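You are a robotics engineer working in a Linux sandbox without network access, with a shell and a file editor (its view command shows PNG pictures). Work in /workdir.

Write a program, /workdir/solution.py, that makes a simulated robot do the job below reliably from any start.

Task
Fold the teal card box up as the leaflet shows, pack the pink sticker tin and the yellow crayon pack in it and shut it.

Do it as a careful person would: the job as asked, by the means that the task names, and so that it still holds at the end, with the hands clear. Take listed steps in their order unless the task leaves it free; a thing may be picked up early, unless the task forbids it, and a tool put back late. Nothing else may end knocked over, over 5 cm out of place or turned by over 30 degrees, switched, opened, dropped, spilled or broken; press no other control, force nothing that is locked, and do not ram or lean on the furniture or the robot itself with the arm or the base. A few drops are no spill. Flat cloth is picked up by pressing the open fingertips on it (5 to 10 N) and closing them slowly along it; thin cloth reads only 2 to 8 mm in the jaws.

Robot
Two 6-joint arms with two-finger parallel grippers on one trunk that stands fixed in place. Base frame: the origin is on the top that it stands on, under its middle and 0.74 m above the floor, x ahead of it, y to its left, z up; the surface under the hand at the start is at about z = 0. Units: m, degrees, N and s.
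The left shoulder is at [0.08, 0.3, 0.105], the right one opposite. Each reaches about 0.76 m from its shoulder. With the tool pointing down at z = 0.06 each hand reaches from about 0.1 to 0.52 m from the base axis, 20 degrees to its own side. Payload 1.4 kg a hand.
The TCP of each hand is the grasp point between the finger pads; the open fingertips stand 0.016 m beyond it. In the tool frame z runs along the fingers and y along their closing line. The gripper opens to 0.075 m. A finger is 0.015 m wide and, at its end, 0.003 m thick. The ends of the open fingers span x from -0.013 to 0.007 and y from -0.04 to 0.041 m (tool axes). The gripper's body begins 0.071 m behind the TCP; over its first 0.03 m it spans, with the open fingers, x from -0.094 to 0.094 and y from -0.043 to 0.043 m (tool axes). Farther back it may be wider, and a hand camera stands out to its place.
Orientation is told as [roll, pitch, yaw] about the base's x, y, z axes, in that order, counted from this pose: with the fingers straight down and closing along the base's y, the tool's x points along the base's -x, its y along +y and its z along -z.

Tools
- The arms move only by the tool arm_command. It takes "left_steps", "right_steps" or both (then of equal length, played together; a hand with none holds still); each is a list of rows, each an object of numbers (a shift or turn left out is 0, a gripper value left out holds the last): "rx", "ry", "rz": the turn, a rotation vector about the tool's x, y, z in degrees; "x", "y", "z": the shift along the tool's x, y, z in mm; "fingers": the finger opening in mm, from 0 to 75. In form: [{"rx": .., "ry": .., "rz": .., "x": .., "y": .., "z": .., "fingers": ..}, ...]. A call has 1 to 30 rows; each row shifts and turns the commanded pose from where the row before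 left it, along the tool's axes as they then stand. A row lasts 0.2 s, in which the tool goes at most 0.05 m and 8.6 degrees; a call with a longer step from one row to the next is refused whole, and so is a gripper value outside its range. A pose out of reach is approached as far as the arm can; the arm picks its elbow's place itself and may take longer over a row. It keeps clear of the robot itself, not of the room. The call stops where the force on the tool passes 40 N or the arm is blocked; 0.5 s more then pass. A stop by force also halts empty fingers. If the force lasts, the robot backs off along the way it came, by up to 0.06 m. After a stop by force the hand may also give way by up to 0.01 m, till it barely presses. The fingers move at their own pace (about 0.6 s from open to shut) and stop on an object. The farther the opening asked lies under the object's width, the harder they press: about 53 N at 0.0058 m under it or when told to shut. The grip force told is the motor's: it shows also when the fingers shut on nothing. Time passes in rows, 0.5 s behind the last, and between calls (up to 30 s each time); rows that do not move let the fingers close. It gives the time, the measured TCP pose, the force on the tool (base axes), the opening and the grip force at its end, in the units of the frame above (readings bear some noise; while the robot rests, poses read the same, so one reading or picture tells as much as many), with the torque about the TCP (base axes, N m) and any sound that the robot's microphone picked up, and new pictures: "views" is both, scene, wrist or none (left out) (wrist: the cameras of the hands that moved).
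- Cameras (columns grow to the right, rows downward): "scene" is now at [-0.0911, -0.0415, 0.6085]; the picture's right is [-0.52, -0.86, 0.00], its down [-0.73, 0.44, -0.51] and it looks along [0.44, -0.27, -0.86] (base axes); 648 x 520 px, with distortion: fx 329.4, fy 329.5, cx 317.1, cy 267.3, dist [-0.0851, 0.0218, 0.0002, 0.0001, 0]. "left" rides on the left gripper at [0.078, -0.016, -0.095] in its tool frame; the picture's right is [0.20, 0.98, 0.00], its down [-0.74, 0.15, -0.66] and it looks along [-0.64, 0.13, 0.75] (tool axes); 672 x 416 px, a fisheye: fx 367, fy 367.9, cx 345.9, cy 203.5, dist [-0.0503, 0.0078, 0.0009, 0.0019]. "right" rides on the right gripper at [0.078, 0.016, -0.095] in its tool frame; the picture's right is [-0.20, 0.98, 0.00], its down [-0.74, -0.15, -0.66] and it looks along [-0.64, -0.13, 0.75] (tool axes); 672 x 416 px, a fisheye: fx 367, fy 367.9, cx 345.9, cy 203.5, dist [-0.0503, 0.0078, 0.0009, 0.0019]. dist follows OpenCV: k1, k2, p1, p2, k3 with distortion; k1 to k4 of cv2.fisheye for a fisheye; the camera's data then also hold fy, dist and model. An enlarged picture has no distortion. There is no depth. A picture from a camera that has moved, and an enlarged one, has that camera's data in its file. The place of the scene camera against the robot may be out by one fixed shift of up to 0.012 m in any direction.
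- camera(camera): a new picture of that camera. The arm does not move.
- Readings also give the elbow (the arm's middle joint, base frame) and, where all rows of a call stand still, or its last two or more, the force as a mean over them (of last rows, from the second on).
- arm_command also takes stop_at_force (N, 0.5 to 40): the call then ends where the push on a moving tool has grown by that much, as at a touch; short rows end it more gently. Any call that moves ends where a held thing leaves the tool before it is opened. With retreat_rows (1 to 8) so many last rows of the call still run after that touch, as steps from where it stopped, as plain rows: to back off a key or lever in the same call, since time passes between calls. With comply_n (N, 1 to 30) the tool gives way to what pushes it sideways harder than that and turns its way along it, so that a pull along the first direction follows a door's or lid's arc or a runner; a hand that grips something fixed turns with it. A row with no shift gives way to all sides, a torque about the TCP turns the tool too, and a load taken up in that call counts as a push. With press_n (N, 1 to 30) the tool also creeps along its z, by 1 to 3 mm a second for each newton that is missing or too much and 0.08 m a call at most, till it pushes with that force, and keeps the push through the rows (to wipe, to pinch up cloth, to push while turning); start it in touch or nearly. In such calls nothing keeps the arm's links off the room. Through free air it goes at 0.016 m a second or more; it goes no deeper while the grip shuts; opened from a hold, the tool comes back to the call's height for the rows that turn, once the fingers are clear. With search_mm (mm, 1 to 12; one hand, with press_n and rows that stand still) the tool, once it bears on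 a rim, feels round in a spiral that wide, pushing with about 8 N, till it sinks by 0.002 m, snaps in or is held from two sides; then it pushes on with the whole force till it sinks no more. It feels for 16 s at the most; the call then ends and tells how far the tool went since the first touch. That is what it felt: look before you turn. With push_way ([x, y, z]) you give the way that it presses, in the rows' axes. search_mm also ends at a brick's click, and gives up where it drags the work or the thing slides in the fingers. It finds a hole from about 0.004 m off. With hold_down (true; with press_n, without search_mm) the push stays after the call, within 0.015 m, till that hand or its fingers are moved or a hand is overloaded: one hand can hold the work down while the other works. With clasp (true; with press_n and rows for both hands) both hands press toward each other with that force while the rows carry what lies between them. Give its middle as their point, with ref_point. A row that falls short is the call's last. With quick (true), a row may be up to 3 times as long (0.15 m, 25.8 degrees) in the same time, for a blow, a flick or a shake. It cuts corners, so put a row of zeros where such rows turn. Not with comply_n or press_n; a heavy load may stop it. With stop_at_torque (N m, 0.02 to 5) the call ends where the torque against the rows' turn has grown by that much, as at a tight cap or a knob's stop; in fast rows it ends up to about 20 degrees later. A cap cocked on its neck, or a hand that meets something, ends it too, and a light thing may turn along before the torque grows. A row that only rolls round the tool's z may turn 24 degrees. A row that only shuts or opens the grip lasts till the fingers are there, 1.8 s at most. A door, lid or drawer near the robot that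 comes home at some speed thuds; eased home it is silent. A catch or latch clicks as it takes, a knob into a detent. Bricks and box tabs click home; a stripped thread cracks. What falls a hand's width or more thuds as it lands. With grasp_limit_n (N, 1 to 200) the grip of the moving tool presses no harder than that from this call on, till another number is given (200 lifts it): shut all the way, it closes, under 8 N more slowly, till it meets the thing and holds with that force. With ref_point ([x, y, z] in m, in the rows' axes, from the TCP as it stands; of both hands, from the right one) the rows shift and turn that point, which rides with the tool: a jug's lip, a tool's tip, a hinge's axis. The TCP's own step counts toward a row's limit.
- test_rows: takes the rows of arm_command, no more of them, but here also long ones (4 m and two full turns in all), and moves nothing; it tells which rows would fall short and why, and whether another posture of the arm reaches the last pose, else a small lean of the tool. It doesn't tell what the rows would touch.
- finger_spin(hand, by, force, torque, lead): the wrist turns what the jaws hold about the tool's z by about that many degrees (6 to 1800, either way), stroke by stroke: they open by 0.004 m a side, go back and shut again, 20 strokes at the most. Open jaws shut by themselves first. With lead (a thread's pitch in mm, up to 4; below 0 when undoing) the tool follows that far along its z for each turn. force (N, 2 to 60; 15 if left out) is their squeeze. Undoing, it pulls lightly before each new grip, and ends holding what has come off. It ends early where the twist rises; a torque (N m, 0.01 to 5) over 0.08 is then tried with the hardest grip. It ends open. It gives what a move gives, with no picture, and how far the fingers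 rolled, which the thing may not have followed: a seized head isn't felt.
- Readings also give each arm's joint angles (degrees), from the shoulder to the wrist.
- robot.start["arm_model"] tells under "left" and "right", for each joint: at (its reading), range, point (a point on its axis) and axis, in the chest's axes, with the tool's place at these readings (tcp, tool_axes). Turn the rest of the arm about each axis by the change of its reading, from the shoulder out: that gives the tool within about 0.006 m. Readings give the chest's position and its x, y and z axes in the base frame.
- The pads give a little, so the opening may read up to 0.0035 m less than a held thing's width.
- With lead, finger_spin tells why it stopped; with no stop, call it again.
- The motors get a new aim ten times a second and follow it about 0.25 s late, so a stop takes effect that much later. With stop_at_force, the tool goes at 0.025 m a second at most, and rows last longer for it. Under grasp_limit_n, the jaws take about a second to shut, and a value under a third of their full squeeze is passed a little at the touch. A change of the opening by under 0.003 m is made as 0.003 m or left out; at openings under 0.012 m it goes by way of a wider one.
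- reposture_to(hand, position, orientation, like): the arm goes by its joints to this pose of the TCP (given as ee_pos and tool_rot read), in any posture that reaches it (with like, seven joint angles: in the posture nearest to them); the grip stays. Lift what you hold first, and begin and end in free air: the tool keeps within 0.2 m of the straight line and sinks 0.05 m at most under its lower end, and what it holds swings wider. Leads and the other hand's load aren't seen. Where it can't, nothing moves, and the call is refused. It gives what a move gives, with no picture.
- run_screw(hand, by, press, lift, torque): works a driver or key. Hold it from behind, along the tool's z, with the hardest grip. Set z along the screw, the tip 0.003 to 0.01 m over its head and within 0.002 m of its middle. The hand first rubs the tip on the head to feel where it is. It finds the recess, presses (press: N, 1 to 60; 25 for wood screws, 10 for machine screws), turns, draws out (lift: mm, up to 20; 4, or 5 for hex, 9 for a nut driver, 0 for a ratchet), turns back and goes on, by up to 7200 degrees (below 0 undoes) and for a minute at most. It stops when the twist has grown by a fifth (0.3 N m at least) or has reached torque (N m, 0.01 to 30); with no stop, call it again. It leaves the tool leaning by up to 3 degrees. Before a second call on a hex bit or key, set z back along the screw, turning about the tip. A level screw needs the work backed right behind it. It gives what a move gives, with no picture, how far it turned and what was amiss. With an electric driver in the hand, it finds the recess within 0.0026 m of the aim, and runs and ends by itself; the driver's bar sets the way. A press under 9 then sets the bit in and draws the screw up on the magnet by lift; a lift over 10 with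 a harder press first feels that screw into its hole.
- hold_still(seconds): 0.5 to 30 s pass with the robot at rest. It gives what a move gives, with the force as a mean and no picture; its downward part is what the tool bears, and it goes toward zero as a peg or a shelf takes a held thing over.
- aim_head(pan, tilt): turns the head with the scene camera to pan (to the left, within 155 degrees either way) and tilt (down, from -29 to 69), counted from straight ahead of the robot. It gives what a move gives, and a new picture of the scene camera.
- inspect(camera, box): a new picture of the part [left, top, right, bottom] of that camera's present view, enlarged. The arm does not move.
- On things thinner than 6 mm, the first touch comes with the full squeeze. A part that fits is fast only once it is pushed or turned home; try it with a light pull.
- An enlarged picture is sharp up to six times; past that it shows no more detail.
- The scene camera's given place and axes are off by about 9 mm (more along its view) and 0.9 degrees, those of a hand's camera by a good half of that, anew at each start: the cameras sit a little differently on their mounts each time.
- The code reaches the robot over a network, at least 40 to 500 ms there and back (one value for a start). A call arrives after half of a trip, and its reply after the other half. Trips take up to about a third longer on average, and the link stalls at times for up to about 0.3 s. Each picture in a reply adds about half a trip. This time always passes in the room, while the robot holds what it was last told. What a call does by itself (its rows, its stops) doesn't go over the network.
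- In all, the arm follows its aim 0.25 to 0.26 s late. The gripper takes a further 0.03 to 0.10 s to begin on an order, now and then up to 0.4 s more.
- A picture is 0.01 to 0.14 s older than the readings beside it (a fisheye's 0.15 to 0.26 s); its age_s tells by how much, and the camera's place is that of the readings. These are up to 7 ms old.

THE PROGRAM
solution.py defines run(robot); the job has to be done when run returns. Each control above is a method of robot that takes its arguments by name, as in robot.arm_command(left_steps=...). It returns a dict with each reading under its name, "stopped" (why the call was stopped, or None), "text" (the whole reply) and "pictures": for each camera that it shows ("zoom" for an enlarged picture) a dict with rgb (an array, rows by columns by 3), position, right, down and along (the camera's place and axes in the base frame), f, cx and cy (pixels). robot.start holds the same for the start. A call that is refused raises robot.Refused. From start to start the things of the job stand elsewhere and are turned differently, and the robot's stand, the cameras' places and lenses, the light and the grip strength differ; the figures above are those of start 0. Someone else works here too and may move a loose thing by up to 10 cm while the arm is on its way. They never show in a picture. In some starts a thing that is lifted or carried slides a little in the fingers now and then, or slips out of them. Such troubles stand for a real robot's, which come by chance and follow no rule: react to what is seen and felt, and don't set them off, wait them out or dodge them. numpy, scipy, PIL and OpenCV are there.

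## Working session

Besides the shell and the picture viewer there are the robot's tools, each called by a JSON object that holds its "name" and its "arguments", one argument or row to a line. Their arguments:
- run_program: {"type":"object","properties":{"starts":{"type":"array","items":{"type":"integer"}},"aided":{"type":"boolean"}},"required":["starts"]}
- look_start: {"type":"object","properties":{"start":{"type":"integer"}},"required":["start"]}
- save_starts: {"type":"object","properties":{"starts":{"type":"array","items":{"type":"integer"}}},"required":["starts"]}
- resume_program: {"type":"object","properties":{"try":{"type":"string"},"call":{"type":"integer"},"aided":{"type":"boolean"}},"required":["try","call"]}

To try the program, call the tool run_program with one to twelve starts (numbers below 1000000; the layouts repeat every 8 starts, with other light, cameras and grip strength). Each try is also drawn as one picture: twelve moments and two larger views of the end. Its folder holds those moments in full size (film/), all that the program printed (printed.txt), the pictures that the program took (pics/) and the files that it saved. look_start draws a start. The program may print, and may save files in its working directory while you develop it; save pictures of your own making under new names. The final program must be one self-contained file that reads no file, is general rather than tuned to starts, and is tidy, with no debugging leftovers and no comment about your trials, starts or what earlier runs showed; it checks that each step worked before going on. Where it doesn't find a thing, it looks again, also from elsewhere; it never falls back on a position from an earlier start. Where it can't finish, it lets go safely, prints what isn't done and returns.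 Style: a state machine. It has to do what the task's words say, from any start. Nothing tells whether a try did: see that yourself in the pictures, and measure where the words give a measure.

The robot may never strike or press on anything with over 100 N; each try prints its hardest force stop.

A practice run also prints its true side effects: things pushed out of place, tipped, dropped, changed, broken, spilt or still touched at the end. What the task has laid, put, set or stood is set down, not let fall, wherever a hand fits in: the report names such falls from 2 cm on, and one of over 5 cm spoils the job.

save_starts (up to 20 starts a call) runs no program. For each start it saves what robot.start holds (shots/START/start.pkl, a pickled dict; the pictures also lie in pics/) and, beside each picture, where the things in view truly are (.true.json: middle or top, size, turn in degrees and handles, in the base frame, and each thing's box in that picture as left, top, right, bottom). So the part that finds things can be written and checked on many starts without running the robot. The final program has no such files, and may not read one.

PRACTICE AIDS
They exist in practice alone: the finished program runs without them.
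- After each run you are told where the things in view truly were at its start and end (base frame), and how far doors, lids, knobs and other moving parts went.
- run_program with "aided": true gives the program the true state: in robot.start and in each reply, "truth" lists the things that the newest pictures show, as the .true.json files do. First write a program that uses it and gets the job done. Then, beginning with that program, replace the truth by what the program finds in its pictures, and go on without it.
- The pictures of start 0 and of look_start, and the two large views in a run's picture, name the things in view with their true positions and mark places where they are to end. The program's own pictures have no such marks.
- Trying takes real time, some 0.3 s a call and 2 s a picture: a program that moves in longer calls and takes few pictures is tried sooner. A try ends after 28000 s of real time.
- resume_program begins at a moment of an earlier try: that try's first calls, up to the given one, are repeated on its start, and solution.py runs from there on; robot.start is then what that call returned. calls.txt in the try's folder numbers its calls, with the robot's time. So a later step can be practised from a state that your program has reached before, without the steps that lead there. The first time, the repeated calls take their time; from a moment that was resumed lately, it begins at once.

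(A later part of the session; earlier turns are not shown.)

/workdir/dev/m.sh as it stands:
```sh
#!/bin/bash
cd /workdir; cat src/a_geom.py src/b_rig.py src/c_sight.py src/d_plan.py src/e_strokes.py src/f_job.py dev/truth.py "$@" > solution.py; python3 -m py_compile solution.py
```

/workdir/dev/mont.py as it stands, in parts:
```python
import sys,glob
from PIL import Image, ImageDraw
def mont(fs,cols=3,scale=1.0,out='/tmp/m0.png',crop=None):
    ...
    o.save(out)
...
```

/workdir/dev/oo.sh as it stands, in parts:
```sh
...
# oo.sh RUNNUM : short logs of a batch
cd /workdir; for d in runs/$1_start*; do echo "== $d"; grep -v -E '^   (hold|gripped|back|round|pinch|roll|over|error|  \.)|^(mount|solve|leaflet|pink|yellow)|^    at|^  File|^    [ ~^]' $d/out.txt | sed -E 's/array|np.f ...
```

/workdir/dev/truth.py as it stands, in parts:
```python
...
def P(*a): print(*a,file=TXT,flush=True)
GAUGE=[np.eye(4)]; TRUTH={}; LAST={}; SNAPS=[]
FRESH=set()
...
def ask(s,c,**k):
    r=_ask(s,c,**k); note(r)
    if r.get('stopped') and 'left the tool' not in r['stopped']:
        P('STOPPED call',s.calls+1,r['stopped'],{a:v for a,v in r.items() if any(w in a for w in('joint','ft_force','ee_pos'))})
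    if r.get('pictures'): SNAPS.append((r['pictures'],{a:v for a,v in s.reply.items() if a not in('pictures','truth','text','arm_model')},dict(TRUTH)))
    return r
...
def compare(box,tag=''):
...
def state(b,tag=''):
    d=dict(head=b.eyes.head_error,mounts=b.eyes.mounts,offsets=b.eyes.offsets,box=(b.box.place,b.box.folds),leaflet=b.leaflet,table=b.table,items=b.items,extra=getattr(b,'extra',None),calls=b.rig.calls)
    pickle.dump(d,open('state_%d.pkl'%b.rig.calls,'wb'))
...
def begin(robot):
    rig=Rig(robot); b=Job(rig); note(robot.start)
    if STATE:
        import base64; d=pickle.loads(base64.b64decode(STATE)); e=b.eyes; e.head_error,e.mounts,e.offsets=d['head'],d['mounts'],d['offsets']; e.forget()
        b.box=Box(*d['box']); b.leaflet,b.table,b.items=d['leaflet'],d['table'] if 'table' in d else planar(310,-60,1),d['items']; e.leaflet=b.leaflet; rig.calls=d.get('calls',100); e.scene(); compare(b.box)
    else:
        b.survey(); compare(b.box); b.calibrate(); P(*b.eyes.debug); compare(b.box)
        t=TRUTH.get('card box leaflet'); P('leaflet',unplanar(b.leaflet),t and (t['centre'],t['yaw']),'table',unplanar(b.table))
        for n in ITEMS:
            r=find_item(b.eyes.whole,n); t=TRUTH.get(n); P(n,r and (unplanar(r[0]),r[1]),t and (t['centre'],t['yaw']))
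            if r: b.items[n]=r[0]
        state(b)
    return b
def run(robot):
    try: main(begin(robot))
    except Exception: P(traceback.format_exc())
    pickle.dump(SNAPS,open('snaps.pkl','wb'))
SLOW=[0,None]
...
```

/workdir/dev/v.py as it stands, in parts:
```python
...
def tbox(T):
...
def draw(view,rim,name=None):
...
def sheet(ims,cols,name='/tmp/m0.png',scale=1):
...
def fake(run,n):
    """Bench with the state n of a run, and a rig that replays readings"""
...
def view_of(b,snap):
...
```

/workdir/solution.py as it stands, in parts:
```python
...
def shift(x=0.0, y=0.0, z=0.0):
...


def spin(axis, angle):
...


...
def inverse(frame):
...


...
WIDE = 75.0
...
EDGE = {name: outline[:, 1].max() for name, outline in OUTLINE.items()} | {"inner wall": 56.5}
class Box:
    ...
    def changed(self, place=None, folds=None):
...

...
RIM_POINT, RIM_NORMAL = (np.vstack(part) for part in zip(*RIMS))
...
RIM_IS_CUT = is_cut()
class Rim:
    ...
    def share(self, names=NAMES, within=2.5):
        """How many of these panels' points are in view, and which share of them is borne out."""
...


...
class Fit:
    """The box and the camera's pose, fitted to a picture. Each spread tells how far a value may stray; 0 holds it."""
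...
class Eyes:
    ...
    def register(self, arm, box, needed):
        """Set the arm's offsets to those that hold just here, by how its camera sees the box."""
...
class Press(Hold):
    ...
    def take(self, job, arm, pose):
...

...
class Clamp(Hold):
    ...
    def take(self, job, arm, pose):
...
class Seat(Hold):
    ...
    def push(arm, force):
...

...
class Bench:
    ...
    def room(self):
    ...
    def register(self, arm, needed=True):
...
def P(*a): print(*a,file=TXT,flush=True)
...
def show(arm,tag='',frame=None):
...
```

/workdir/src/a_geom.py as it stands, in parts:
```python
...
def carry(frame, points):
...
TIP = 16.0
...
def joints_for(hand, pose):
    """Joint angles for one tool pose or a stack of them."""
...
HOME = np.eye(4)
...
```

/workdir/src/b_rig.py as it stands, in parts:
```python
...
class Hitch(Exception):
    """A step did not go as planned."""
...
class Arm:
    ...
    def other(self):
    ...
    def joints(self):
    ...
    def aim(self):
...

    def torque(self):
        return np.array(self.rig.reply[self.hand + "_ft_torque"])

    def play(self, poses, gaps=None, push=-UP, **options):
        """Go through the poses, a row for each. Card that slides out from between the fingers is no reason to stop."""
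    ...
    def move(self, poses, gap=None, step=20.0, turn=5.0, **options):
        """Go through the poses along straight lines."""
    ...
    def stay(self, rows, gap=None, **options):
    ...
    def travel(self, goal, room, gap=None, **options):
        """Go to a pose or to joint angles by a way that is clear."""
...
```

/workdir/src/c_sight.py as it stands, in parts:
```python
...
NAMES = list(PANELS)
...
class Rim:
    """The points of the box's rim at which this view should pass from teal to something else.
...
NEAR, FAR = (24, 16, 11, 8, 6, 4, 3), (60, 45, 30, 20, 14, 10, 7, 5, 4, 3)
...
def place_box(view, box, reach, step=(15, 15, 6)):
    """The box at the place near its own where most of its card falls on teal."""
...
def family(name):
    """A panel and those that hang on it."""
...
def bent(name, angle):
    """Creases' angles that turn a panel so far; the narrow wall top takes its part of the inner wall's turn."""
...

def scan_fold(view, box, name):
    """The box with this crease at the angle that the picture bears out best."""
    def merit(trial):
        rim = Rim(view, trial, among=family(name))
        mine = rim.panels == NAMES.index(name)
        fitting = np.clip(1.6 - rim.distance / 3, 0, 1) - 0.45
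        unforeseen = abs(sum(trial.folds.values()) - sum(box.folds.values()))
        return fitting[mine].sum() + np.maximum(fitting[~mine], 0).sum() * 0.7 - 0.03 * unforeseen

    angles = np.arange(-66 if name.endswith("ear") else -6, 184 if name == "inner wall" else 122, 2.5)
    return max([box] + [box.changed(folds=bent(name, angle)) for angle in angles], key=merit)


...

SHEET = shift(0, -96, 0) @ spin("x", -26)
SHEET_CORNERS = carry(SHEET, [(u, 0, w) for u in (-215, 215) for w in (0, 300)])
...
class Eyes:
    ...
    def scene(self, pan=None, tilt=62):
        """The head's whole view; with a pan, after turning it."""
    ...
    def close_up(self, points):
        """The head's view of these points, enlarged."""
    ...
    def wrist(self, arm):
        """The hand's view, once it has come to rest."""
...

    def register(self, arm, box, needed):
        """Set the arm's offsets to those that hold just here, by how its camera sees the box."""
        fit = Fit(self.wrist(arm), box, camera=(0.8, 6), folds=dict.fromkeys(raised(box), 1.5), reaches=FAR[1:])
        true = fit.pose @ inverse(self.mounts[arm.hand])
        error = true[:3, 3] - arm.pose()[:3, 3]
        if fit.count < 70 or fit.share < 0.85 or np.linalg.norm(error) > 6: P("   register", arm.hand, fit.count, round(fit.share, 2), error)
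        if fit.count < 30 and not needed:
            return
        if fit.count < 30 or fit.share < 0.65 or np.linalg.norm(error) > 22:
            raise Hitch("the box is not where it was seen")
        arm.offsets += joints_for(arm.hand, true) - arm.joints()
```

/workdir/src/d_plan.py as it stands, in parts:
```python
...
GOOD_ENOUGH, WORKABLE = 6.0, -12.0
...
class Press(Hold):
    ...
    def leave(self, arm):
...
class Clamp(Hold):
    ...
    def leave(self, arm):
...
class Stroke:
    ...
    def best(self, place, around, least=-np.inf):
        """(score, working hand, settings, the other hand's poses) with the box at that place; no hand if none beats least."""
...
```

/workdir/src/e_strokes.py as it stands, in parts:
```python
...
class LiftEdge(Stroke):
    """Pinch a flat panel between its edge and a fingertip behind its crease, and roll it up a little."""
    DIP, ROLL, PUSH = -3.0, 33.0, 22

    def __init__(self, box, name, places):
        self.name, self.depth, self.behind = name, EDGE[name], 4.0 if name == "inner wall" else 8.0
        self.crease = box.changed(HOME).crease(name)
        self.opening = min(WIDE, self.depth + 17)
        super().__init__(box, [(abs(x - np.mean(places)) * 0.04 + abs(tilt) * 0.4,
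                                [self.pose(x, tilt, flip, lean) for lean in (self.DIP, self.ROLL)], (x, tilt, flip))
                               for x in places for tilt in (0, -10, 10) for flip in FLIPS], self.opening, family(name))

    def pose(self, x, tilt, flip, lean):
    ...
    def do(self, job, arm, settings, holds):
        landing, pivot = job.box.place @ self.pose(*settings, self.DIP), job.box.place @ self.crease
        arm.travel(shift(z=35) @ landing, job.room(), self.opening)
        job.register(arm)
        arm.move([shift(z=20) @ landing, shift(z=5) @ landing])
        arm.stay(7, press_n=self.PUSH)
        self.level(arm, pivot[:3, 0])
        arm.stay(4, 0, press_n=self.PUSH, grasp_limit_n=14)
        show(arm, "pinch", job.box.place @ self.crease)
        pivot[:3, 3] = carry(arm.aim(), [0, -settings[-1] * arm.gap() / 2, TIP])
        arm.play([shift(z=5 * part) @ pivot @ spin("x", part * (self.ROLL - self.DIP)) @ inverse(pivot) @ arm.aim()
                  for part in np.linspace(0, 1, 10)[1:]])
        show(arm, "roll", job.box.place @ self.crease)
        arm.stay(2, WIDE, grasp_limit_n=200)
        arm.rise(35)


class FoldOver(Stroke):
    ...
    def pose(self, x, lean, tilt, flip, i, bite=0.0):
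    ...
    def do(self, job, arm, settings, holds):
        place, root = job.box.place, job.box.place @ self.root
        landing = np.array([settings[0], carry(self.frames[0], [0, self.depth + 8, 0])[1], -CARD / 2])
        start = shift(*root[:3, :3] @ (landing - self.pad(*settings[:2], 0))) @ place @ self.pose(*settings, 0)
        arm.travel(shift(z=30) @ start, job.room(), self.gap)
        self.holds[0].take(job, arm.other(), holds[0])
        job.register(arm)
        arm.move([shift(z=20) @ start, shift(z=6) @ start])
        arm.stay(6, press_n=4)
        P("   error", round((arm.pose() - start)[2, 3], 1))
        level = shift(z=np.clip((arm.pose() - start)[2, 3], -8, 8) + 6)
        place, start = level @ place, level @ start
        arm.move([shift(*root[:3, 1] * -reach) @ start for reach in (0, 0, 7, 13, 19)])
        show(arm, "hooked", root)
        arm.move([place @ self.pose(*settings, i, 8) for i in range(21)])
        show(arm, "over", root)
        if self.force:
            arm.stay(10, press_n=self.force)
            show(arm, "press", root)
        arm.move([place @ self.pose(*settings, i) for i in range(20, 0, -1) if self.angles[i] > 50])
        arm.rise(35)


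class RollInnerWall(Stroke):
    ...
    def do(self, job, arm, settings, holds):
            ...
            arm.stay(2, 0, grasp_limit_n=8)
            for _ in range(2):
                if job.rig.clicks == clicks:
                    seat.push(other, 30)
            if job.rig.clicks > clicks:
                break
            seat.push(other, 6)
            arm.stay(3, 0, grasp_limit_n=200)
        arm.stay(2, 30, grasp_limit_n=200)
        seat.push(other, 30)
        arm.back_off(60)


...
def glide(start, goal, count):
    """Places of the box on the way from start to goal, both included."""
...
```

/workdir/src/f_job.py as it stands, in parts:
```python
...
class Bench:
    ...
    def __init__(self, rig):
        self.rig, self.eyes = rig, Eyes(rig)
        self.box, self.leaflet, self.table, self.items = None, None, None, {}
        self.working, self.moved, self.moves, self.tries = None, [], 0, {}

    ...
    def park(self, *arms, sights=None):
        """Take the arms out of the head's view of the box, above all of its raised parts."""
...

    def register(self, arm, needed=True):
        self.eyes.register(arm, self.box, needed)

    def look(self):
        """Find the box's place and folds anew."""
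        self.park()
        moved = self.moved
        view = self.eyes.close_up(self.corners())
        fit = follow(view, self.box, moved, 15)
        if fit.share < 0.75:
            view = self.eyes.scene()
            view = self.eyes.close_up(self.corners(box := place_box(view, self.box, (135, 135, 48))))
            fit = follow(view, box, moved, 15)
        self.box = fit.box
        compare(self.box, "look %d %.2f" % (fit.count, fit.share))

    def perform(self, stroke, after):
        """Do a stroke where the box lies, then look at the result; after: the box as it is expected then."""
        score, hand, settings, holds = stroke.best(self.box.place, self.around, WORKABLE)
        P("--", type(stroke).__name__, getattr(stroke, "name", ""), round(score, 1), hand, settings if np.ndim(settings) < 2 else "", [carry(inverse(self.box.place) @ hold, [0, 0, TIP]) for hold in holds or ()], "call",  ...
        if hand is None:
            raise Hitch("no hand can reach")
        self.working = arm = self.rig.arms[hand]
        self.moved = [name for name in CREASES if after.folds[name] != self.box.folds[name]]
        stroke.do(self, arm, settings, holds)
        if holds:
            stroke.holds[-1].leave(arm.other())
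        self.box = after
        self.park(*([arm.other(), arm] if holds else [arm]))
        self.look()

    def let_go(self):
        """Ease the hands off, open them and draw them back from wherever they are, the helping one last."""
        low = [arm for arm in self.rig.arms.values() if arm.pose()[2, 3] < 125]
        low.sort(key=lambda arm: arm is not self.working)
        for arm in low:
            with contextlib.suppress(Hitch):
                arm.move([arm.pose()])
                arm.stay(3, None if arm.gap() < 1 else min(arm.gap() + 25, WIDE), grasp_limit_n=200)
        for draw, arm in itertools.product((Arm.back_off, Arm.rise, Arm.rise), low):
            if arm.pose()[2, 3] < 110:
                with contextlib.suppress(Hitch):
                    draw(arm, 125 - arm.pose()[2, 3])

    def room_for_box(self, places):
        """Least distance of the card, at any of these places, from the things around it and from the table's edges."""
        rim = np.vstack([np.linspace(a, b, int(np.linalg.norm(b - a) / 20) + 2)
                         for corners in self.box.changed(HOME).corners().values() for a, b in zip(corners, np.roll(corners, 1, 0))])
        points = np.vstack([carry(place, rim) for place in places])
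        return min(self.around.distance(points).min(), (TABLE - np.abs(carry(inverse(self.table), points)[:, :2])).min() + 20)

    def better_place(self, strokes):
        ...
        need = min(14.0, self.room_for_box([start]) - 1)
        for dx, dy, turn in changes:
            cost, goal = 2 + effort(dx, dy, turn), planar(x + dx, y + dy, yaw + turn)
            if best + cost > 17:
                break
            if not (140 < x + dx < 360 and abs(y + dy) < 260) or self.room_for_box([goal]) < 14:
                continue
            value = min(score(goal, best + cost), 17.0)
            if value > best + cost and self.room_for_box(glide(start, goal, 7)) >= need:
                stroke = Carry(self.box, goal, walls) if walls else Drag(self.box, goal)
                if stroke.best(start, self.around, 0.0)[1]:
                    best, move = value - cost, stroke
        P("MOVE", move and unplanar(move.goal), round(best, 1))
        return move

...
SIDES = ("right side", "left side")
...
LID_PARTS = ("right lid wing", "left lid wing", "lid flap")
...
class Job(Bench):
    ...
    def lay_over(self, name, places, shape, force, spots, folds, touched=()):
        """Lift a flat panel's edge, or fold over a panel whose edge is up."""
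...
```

```bash
cd /workdir && cat dev/py.sh dev/v.py; ls runs/062_start6/*.pkl | tr '\n' ' '; tail -22 runs/062_start6/out.txt | cut -c1-150
```

```text
#!/bin/bash
PYTHONPATH=$PYTHONPATH:/workdir/dev python3 "$@"
import sys,os,pickle,time; sys.path.insert(0,'/workdir'); os.chdir('/tmp')
from solution import *
import solution
from PIL import Image
def snaps(run):
    out=[]
    for pics,r,T in pickle.load(open('/workdir/runs/%s/snaps.pkl'%run,'rb')):
        for c,p in pics.items(): out.append((c,p,r,T))
    return out
def tbox(T):
    TRUTH.clear(); TRUTH.update(T); return true_box()
class FakeRig: pass
def reading(r,h):
    pose=shift(*np.array(r[h+'_ee_pos'])*1000); pose[:3,:3]=Rotation.from_euler('xyz',r[h+'_tool_rot'],degrees=True).as_matrix()@DOWN[:3,:3]; return pose
def draw(view,rim,name=None):
    im=view.colours.clip(0,255).astype(np.uint8).copy()
    for p in view.card_border[0]: im[int(round(p[1])),int(round(p[0]))]=(255,255,0)
    for p,d in zip(rim.pixels,rim.distance): cv2.circle(im,tuple(int(round(v)) for v in p),1,(0,255,0) if d<2.5 else (255,0,0),-1)
    if name: Image.fromarray(im).save(name)
    return im
def sheet(ims,cols,name='/tmp/m0.png',scale=1):
    h=max(i.shape[0] for i in ims); w=max(i.shape[1] for i in ims); S=np.zeros((h*((len(ims)+cols-1)//cols),w*cols,3),np.uint8)
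    for k,i in enumerate(ims): S[k//cols*h:k//cols*h+i.shape[0],k%cols*w:k%cols*w+i.shape[1]]=i
    Image.fromarray(cv2.resize(S,None,fx=scale,fy=scale,interpolation=cv2.INTER_AREA)).save(name)
def plot(x,y,w=200,h=150):
    im=np.full((h,w,3),255,np.uint8); cv2.rectangle(im,(0,0),(w-1,h-1),(0,0,0)); x0,x1=min(x),max(x); m=np.median(y); y0,y1=m-2.5,m+2.5
    X=lambda a:int(10+(a-x0)/(x1-x0+1e-9)*(w-20)); Y=lambda b:int(h-10-(b-y0)/(y1-y0)*(h-20))
    cv2.line(im,(X(0),0),(X(0),h),(200,200,200))
    for a,b in zip(x,y): cv2.circle(im,(X(a),Y(b)),2,(200,0,0),-1)
    cv2.putText(im,'x %.1f..%.1f y %.1f+-2.5'%(x0,x1,m),(3,12),0,.38,(0,0,200)); return im
def fake(run,n):
    """Bench with the state n of a run, and a rig that replays readings"""
    class R:
        class Refused(Exception): pass
    S=snaps(run); R.start=S[0][2]; rig=Rig(R); b=Bench(rig)
    d=pickle.load(open('/workdir/runs/%s/state_%d.pkl'%(run,n),'rb')); e=b.eyes; e.head_error,e.mounts,e.offsets=d['head'],d['mounts'],d['offsets']; e.forget()
    b.box=Box(*d['box']); b.leaflet,b.table,b.items=d['leaflet'],d['table'] if 'table' in d else planar(310,-60,1),d['items']; e.leaflet=b.leaflet
    return b,S
def view_of(b,snap):
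    c,p,r,T=snap; b.rig.reply=r; e=b.eyes
    if c in HANDS:
        v=View(p); arm=b.rig.arms[c]; v.pose=arm.pose()@e.mounts[c]; return e.hide_arms(v,arm)
    return e.from_head(p)
runs/062_start6/snaps.pkl runs/062_start6/state_354.pkl runs/062_start6/state_368.pkl runs/062_start6/state_388.pkl runs/062_start6/state_408.pkl runs/062_start6/state_427.pkl runs/062_start6/state_436.pkl runs/062_start6/state_449.pkl runs/062_start6/state_462.pkl runs/062_start6/state_475.pkl runs/062_start6/state_494.pkl runs/062_start6/state_513.pkl runs/062_start6/state_532.pkl runs/062_start6/state_551.pkl runs/062_start6/state_570.pkl runs/062_start6/state_589.pkl runs/062_start6/state_601.pkl runs/062_start6/state_614.pkl runs/062_start6/state_633.pkl    hold r tip [ -4.3 178.    2. ] lag [-4.3 -1.9 -0.1] F [ 2.8 -0.3 18.5] gap 0.0 box 265 5 -21 0 
   error 5.5
   hooked l tip [15.7 26.6 16.4] lag [-2.3  6.5 -2.5] F [-1.   2.4 -1.2] gap 36.0 box 264 5 -21 0 
   over l tip [ 13.1 -47.2  27.4] lag [-4.9  5.4  2.2] F [1.2 1.9 3.3] gap 36.0 box 264 7 -22 0 llw=148
   press l tip [ 13.4 -51.5  14.2] lag [-4.6  1.2  0.3] F [ 2.3  1.3 11.4] gap 36.0 box 264 7 -22 0 llw=172
   look 422 0.95 at [263.   7. -22.] err [-7.8  4.5  1.4]  | llw=91 | STATE 589
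-- LiftEdge lid flap 18.8 left (-30, 0, 1) [] call 589
   pinch l tip [-30.9  23.8  -1.1] lag [-0.8 -1.5 -0.1] F [ 3.2  1.1 21.4] gap 58.1 box 264 10 -22 0 
   roll l tip [-30.2  19.5  14.4] lag [-0.2 -0.8 -6.9] F [-2.4  0.3 -1.2] gap 32.3 box 264 11 -22 0 lf=8
   look 421 0.95 at [262.   5. -21.] err [-8.3  4.8  1.2]  | lf=8 | STATE 601
-- LiftEdge lid flap 18.8 left (-30, 0, 1) [] call 601
   pinch l tip [-30.   21.6  -1.6] lag [ 0.  -3.6  0. ] F [ 2.   0.9 20.2] gap 56.8 box 262 7 -21 0 
   roll l tip [-30.9  21.5  17.3] lag [-0.9  1.4 -2.9] F [-1.3 -1.1  7.2] gap 44.5 box 261 6 -21 0 lf=40
   look 421 0.96 at [260.   4. -21.] err [-7.9  4.6  1.3]  | lf=15 | STATE 614
-- FoldOver lid flap 14.3 left (0, -30, 0, 1) [array([-45., 175.,   3.])] call 614
   hold r tip [-45.6 174.    1.7] lag [-0.6 -1.1  0. ] F [-0.3 -4.8 17.9] gap 0.0 box 260 4 -21 0 
   register left 87 0.84 [ 4.3 -2.2  1.6]
   error 1.8
   hooked l tip [-0.8 26.  11.9] lag [-0.8  4.8 -3.3] F [2.2 4.5 0.1] gap 35.7 box 260 4 -21 0 
   over l tip [  0.5 -50.   20.5] lag [ 0.5  2.9 -1. ] F [0.2 0.3 3.9] gap 35.7 box 260 4 -21 0 lf=156
   press l tip [  0.5 -52.4  11.3] lag [ 0.5  0.4 -0.1] F [1.3 2.1 9.9] gap 35.4 box 260 4 -21 0 lf=172
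   look 421 0.96 at [260.   5. -21.] err [-7.9  4.   1.4]  | lf=93 | STATE 633
```

```bash
cd /workdir && cat > /tmp/t.py <<'E'
from v import *
b,S=fake('062_start6',354)
Z=[s for s in S if s[0]=='zoom']
ims=[]
v=view_of(b,Z[0]); ims.append(draw(v,Rim(v,b.box)))
b,S=fake('062_start6',633)
v=view_of(b,Z[-1]); ims.append(draw(v,Rim(v,b.box)))
sheet(ims,2)
E
dev/py.sh /tmp/t.py
```

```text
(no output)
```

View /tmp/m0.png

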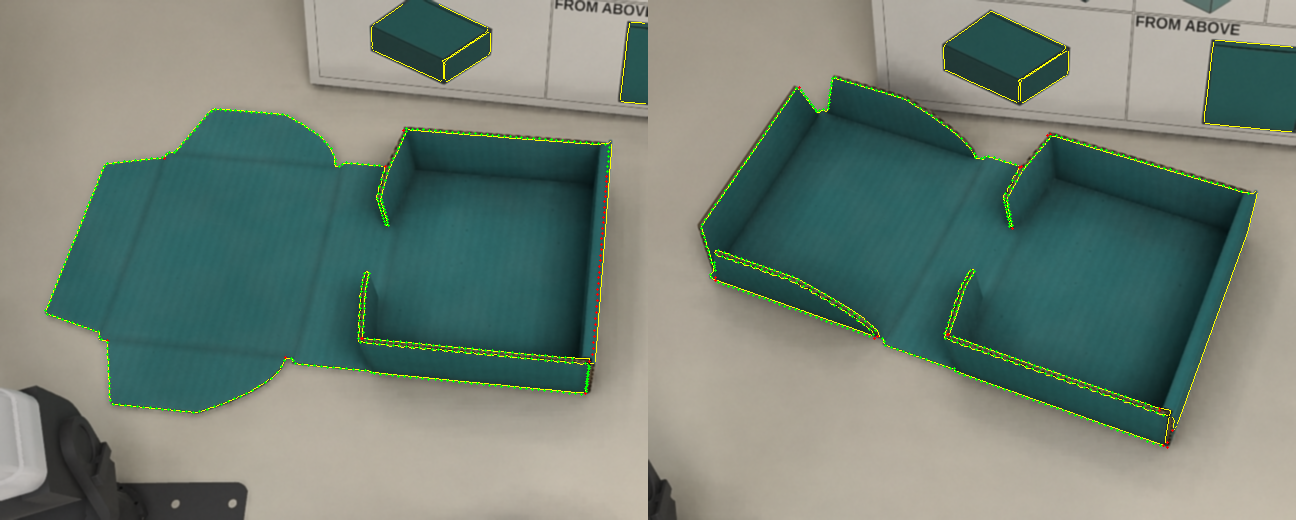

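```bash
cd /workdir && python3 - <<'E'
p='src/e_strokes.py'; s=open(p).read()
a=s.index("        place, root = job.box.place, job.box.place @ self.root\n"); b=s.index('        show(arm, "over", root)')
s=s[:a]+'''        place, root = job.box.place, job.box.place @ self.root
        start, down = place @ self.pose(*settings, 0, -4), -(root @ spin("x", settings[1]))[:3, 2]
        arm.travel(shift(z=20) @ shift(*-15 * down) @ start, job.room(), self.gap)
        self.holds[0].take(job, arm.other(), holds[0])
        job.register(arm)
        arm.move([shift(*-back * down) @ start for back in (20, 7)])
        arm.stay(6, press_n=3, push=down)
        show(arm, "landed", root)
        sunk = np.clip((arm.pose() - start)[:3, 3] @ down, -9, 9) - np.clip(-arm.force() @ down / 2.2, 1.5, 4)
        P("   error", round((arm.pose() - start)[:3, 3] @ down, 1), round(sunk, 1))
        place = shift(*sunk * down) @ place
        arm.move([place @ self.pose(*settings, 0, bite) for bite in (-4, 0, 4, 8, 8)])
        show(arm, "hooked", root)
        arm.move([place @ self.pose(*settings, i, 8) for i in range(1, 21)])
'''+s[b:]
s=s.replace("""        arm.play([shift(z=5 * part) @ pivot @ spin("x", part * (self.ROLL - self.DIP)) @ inverse(pivot) @ arm.aim()
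                  for part in np.linspace(0, 1, 10)[1:]])
""","""        arm.play([pivot @ shift(0, -self.IN * part ** 2, np.interp(part, [0, 0.4, 1], [0, 2, self.LIFT])) @ spin("x", part * (self.ROLL - self.DIP))
                  @ inverse(pivot) @ arm.aim() for part in np.linspace(0, 1, 9)[1:]])
""")
s=s.replace("DIP, ROLL, PUSH = -3.0, 33.0, 22","DIP, ROLL, PUSH, IN, LIFT = -3.0, 33.0, 22, 9, 0")
s=s.replace("""self.behind = name, EDGE[name], 4.0 if name == "inner wall" else 8.0""","""self.behind = name, EDGE[name], 4.0 if name == "inner wall" else 66 - EDGE[name]""")
s=s.replace("self.opening = min(WIDE, self.depth + 17)","self.opening = WIDE")
s=s.replace("""        arm.stay(2, 30, grasp_limit_n=200)
        seat.push(other, 30)
""","""        arm.stay(2, 30, grasp_limit_n=200)
        if job.rig.clicks < clicks + 2:
            seat.push(other, 30)
""")
open(p,'w').write(s)
p='src/b_rig.py'; s=open(p).read()
s=s.replace('''    def torque(self):''','''    def force(self):
        return np.array(self.rig.reply[self.hand + "_ft_force"])

    def torque(self):''')
open(p,'w').write(s)
E
cat > /tmp/t.py <<'E'
from v import *
import solution as so
R0=so.RIM_POINT.copy()
for ext in (0,0.8,1.5):
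  so.RIM_POINT=R0+ext*RIM_NORMAL*~RIM_IS_CUT[:,None]
  out=[]
  for run,n,k in (('062_start6',354,0),('062_start6',633,-1),('060_start3',405,-1),('060_start1',190,-1)):
    b,S=fake(run,n); Z=[s for s in S if s[0]=='zoom']; v=view_of(b,Z[k]); t=tbox(Z[k][3])
    f=Fit(v,b.box.changed(folds=t.folds),15); out.append((int(f.count),round(f.share,3),round(f.rim.share(within=1.5)[1],3)))
  print(ext,out)
E
dev/py.sh /tmp/t.py
```

```text
0 [(408, np.float64(0.52), np.float64(0.429)), (426, np.float64(0.946), np.float64(0.84)), (511, np.float64(0.951), np.float64(0.914)), (471, np.float64(0.873), np.float64(0.658))]
0.8 [(449, np.float64(0.472), np.float64(0.457)), (429, np.float64(0.942), np.float64(0.841)), (509, np.float64(0.953), np.float64(0.904)), (462, np.float64(0.864), np.float64(0.684))]
1.5 [(451, np.float64(0.47), np.float64(0.455)), (432, np.float64(0.935), np.float64(0.803)), (519, np.float64(0.95), np.float64(0.867)), (446, np.float64(0.852), np.float64(0.666))]
```

```bash
cd /workdir && grep -E '^(pink|yellow|leaflet)' runs/060_start*/out.txt | sed -E 's/array|np.float64//g; s/runs.060_//; s/.out.txt//' | cut -c1-150; python3 dev/mont.py 2 1 runs/060_start1/pics/$(ls runs/060_start1/pics | grep 'scene.png' | tail -1) runs/060_start6/pics/$(ls runs/060_start6/pics | grep 'scene.png' | sed -n 6p)
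```

```text
start0:leaflet [ 478.1 -202.4 -107. ] ([0.471, -0.211, 0.133], -108.0) table [309.5 -93.9   0.8]
start0:pink sticker tin (([  77.6, -492.5,   89.4]), (26.505652047545126)) ([0.079, -0.51, 0.009], -1.0)
start0:yellow crayon pack (([ 245.9, -489. ,  157. ]), (9.00336056880303)) ([0.233, -0.492, 0.008], -22.0)
start1:leaflet [508.7 254.4 -95.7] ([0.497, 0.256, 0.133], -96.0) table [319.3 200.    0.3]
start1:pink sticker tin (([  52.3, -155.7,  160.6]), (3.344434495935849)) ([0.04, -0.155, 0.009], -18.0)
start1:yellow crayon pack (([ 314.8, -127.7,   33.6]), (1.7244914849517405)) ([0.303, -0.127, 0.008], 34.0)
start2:leaflet [473.2 298.1 -77.3] ([0.459, 0.308, 0.133], -76.0) table [325.7 190.7  -1.4]
start2:pink sticker tin (([  39.2, -106.1,    9.2]), (2.194180188976023)) ([0.037, -0.107, 0.009], 11.0)
start2:yellow crayon pack (([ 220.2, -145.9,    4.5]), (0.6324259231461596)) ([0.219, -0.141, 0.008], 6.0)
start3:leaflet [517.3 233.3 -86.2] ([0.52, 0.224, 0.133], -87.0) table [309.3 212.5   1.9]
start3:pink sticker tin (([  68.5, -172.6,   31.3]), (3.139426074609282)) ([0.059, -0.168, 0.009], 31.0)
start3:yellow crayon pack (([ 219.9, -222.8,   28.8]), (0.9819991901220363)) ([0.21, -0.225, 0.008], 27.0)
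start4:leaflet [503.  146.6 -70.8] ([0.49, 0.146, 0.133], -71.0) table [326.3 194.2  -0.5]
start4:pink sticker tin (([ 152.3, -160.7,    1.9]), (3.171561399407939)) ([0.141, -0.159, 0.009], 3.0)
start4:yellow crayon pack (([ 325.6, -171.5,   39.4]), (1.2693555350088224)) ([0.315, -0.17, 0.008], 39.0)
start5:leaflet [536.4 -72.8 -83.2] ([0.527, -0.08, 0.133], -83.0) table [ 327.8 -102.3    0.3]
start5:pink sticker tin (([  56.3, -454.7,  160.9]), (8.174559980387317)) ([0.042, -0.456, 0.009], -19.0)
start5:yellow crayon pack (([ 248.6, -496.8,  152.4]), (9.158310664168955)) ([0.234, -0.498, 0.008], -28.0)
start6:leaflet [508.5 -15.6 -96.6] ([0.515, -0.027, 0.133], -98.0) table [ 305.9 -106.3    1. ]
start6:pink sticker tin (([ 177.8, -409.7,  125.5]), (27.743616108426295)) ([0.169, -0.439, 0.009], 30.0)
start6:yellow crayon pack (([ 330.6, -398.7,   32.4]), (1.9533808152975998)) ([0.328, -0.404, 0.008], 32.0)
start7:leaflet [452.3 -27.4 -54.8] ([0.46, -0.025, 0.133], -54.0) table [ 292.3 -140.8   44.4]
start7:pink sticker tin (([ 349.5, -558.4,    4.3]), (17.344802034717638)) ([0.365, -0.549, 0.009], 10.0)
start7:yellow crayon pack (([ 496.3, -430.9,   57.5]), (2.9444862422438285)) ([0.508, -0.425, 0.008], 57.0)
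```

View /tmp/m0.png

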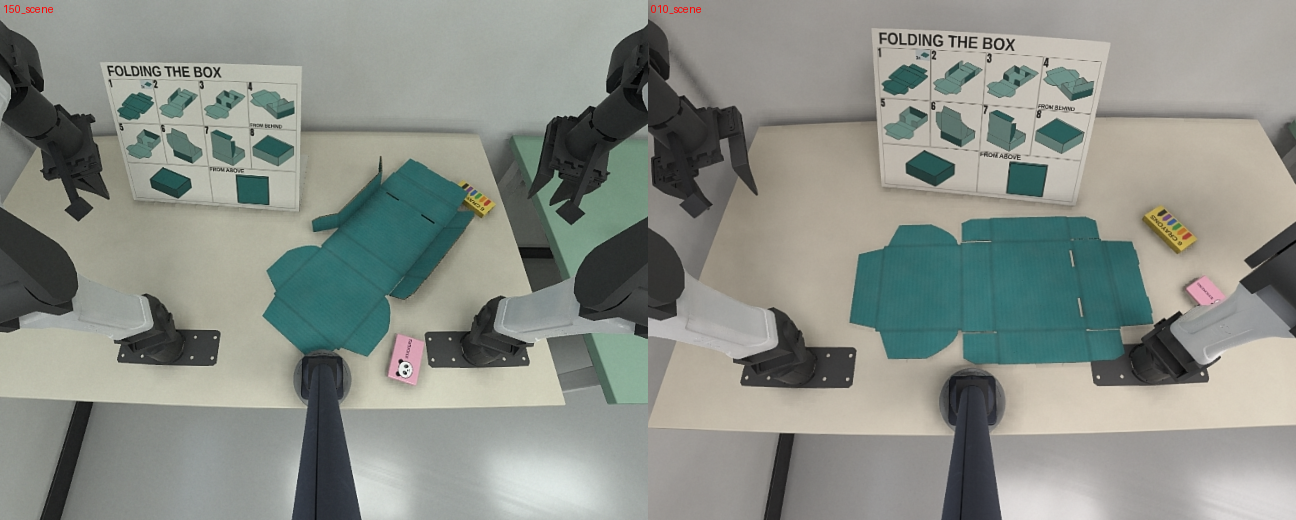

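```bash
cd /workdir && python3 - <<'E'
p='src/c_sight.py'; s=open(p).read()
a=s.index("def scan_fold("); b=s.index("SHEET = shift")
s=s[:a]+'''def scan_fold(view, box, name, inertia):
    """The box with this crease at the angle that the picture bears out best; inertia: the cost of a degree's change."""
    def merit(trial):
        rim = Rim(view, trial, among=family(name))
        mine = rim.panels == NAMES.index(name)
        fitting = np.clip(1.6 - rim.distance / 3, 0, 1) - 0.45
        unforeseen = abs(sum(trial.folds.values()) - sum(box.folds.values()))
        return fitting[mine].sum() + np.maximum(fitting[~mine], 0).sum() * 0.7 - inertia * unforeseen

    angles = np.arange(-66 if name.endswith("ear") else -6, 184 if name == "inner wall" else 122, 2.5)
    return max([box] + [box.changed(folds=bent(name, angle)) for angle in angles], key=merit)


CREASES = [name for name in NAMES if name != "base"]


def raised(box):
    return [name for name in CREASES if abs(box.folds[name]) > 4]


def follow(view, box, moved, loose, place=0, camera=(0, 0), reaches=NEAR):
    """Fit the box to a picture; the moved creases are sought anew, and so are the loose ones that don't agree with it."""
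    fit = Fit(view, box, place, camera, reaches=reaches)
    given, doubted = view.pose, set(moved)
    for _ in range(2):
        box, view.pose = fit.box, fit.pose
        for name in loose:
            count, share = Rim(view, box, among=[name]).share(within=3.5)
            if name != "wall top" and (name in moved or count > 5 and share < 0.6):
                box = scan_fold(view, box, name, 0.03 if name in doubted else 0.07)
                doubted |= set(bent(name, 0))
        moved, spreads = (), dict.fromkeys(raised(box), 2.0) | dict.fromkeys(doubted, 8.0)
        fit = Fit(view, box, place, camera, {name: spreads[name] for name in loose if name in spreads}, (7, 5, 4, 3))
    view.pose = given
    return fit


'''+s[b:]
a=s.index("    def register(self, arm, box, needed):")
s=s[:a]+'''    def register(self, arm, box, loose, needed):
        """Set the arm's offsets to those that hold just here, by how its camera sees the box; gives the box as seen."""
        view = self.wrist(arm)
        fit = Fit(view, box, camera=(0.8, 6), folds={name: 1.5 for name in raised(box) if name in loose}, reaches=FAR[1:])
        if fit.count >= 30 and fit.share < 0.75:
            closer = follow(view, box, (), loose, camera=(0.8, 6), reaches=FAR[1:])
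            P("   closer", fit.count, round(fit.share, 2), closer.count, round(closer.share, 2))
            fit = closer if closer.share > 0.85 and closer.merit() > fit.merit() + 15 else fit
        true = fit.pose @ inverse(self.mounts[arm.hand])
        error = true[:3, 3] - arm.pose()[:3, 3]
        if fit.count < 70 or fit.share < 0.8 or np.linalg.norm(error) > 8: P("   register", arm.hand, fit.count, round(fit.share, 2), error)
        if fit.count < 30 and not needed:
            return box
        if fit.count < 30 or fit.share < 0.62 or np.linalg.norm(error) > 22:
            raise Hitch("the box is not where it was seen")
        arm.offsets += joints_for(arm.hand, true) - arm.joints()
        return fit.box
'''
open(p,'w').write(s)

p='src/f_job.py'; s=open(p).read()
a=s.index("    def register(self, arm, needed=True):"); b=s.index("    def let_go(self):")
s=s[:a]+'''    def register(self, arm, needed=True):
        """Check the box by the hand's camera, which shows more than the head's."""
        seen = self.eyes.register(arm, self.box, self.loose, needed)
        if any(abs(seen.folds[name] - self.box.folds[name]) > 12 for name in CREASES):
            self.box, self.hoped = seen, None
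            raise Hitch("a panel stands otherwise than it seemed")

    def look(self):
        """Find the box's place and folds anew, whether the last stroke has worked or not."""
        guesses = [self.box] if self.hoped is None else [self.hoped, self.box]
        moved = [name for name in CREASES if guesses[0].folds[name] != self.box.folds[name]]
        self.box, self.hoped = guesses[0], None
        self.park()
        view = self.eyes.close_up(np.vstack([self.corners(guess) for guess in guesses]))
        fit = max((Fit(view, guess, 15) for guess in guesses), key=Fit.merit)
        if fit.share < 0.7:
            fit = Fit(self.eyes.scene(), place_box(self.eyes.whole, fit.box, (135, 135, 48)), 15)
            view = self.eyes.close_up(self.corners(fit.box))
        LOOKS.append((self.rig.calls, guesses, moved, self.loose, fit.box.place))
        fit = max((follow(view, guess.changed(fit.box.place), moved, self.loose, 15) for guess in guesses[:1 + bool(moved)]), key=Fit.merit)
        self.box = fit.box
        compare(self.box, "look %d %.2f" % (fit.count, fit.share))

    def perform(self, stroke, hoped):
        """Do a stroke where the box lies, then look at the result; hoped: the box as it should be then."""
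        score, hand, settings, holds = stroke.best(self.box.place, self.around, WORKABLE)
        P("--", type(stroke).__name__, getattr(stroke, "name", ""), round(score, 1), hand, settings if np.ndim(settings) < 2 else "", *[carry(inverse(self.box.place) @ hold, [0, 0, TIP])[:2] for hold in holds or ()], "call", self.rig.calls)
        if hand is None:
            raise Hitch("no hand can reach")
        self.working = arm = self.rig.arms[hand]
        self.hoped = hoped
        stroke.do(self, arm, settings, holds)
        if holds:
            stroke.holds[-1].leave(arm.other())
        before, self.box = self.box, hoped
        self.park(*([arm.other(), arm] if holds else [arm]))
        self.box = before
        self.look()

'''+s[b:]
s=s.replace("self.working, self.moved, self.moves, self.tries = None, [], 0, {}","self.working, self.hoped, self.loose, self.moves, self.tries = None, None, CREASES, 0, {}")
s=s.replace('''        rim = np.vstack([np.linspace(a, b, int(np.linalg.norm(b - a) / 20) + 2)
                         for corners in self.box.changed(HOME).corners().values() for a, b in zip(corners, np.roll(corners, 1, 0))])
        points = np.vstack([carry(place, rim) for place in places])
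''','''        card = np.vstack([np.linspace(a, b, int(np.linalg.norm(b - a) / 25) + 2)
                          for corners in self.box.changed(HOME).corners().values() for a, b in itertools.combinations(corners, 2)])
        points = np.vstack([carry(place, card) for place in places])
''')
s=s.replace("self.room_for_box(glide(start, goal, 7))","self.room_for_box(glide(start, goal, 12))")
open(p,'w').write(s)
p='dev/truth.py'; s=open(p).read()
s=s.replace("SNAPS=[]","SNAPS=[]; LOOKS=[]")
s=s.replace("    pickle.dump(SNAPS,open('snaps.pkl','wb'))","    pickle.dump(SNAPS,open('snaps.pkl','wb')); pickle.dump([(c,[(g.place,g.folds) for g in gs],m,l,p) for c,gs,m,l,p in LOOKS],open('looks.pkl','wb'))")
s=s.replace("{a:v for a,v in s.reply.items() if a not in('pictures','truth','text','arm_model')},dict(TRUTH))","{a:v for a,v in s.reply.items() if a not in('pictures','truth','text','arm_model')}|dict(call=s.calls+1),dict(TRUTH))")
s=s.replace("extra=getattr(b,'extra',None)","loose=b.loose")
s=s.replace("rig.calls=d.get('calls',100);","b.loose=d.get('loose',CREASES); rig.calls=d.get('calls',100);")
open(p,'w').write(s)
E
cat > /tmp/x.py <<'E'
def main(b):
    def go(name,places,spots,force,folds,touched=()):
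        for _ in range(5):
            if b.box.folds[name]>60: return
            try: b.lay_over(name,places,{name:[168]},force,spots,folds,touched)
            except Hitch as h: P('HITCH',h); b.let_go(); b.look()
    for name in LID_PARTS:
        way = {"right lid wing": 1, "left lid wing": -1, "lid flap": 0}[name]
        if way:
            places = [-way * x for x in (5, 18, 30)]
            spots = [(-way * u, v, cost) for u in (0, 35, 60) for v, cost in ((180, 1), (220, 0), (260, 0))]
        else:
            places = (-30, 0, 30)
            spots = [(u, v, abs(u) * 0.02 + cost) for u in (-45, 0, 45) for v, cost in ((175, 1), (190, 0), (205, 1))]
        if name=='left lid wing': continue
        go(name,places,spots,10,{name:90})
    for name in SIDES:
        way = 1 if name == SIDES[0] else -1
        spots = [(-way * u, v, cost) for u in (0, 50) for v, cost in ((-170, 10), (-110, 6), (-60, 0), (60, 0), (110, 6), (170, 10))]
        ears = family(name)[1:]
        go(name,(-30, -15, 0, 15, 30),spots,24,{name: 86} | dict.fromkeys(ears, -35), ears)
E
dev/m.sh /tmp/x.py
```

```text
(no output)
```

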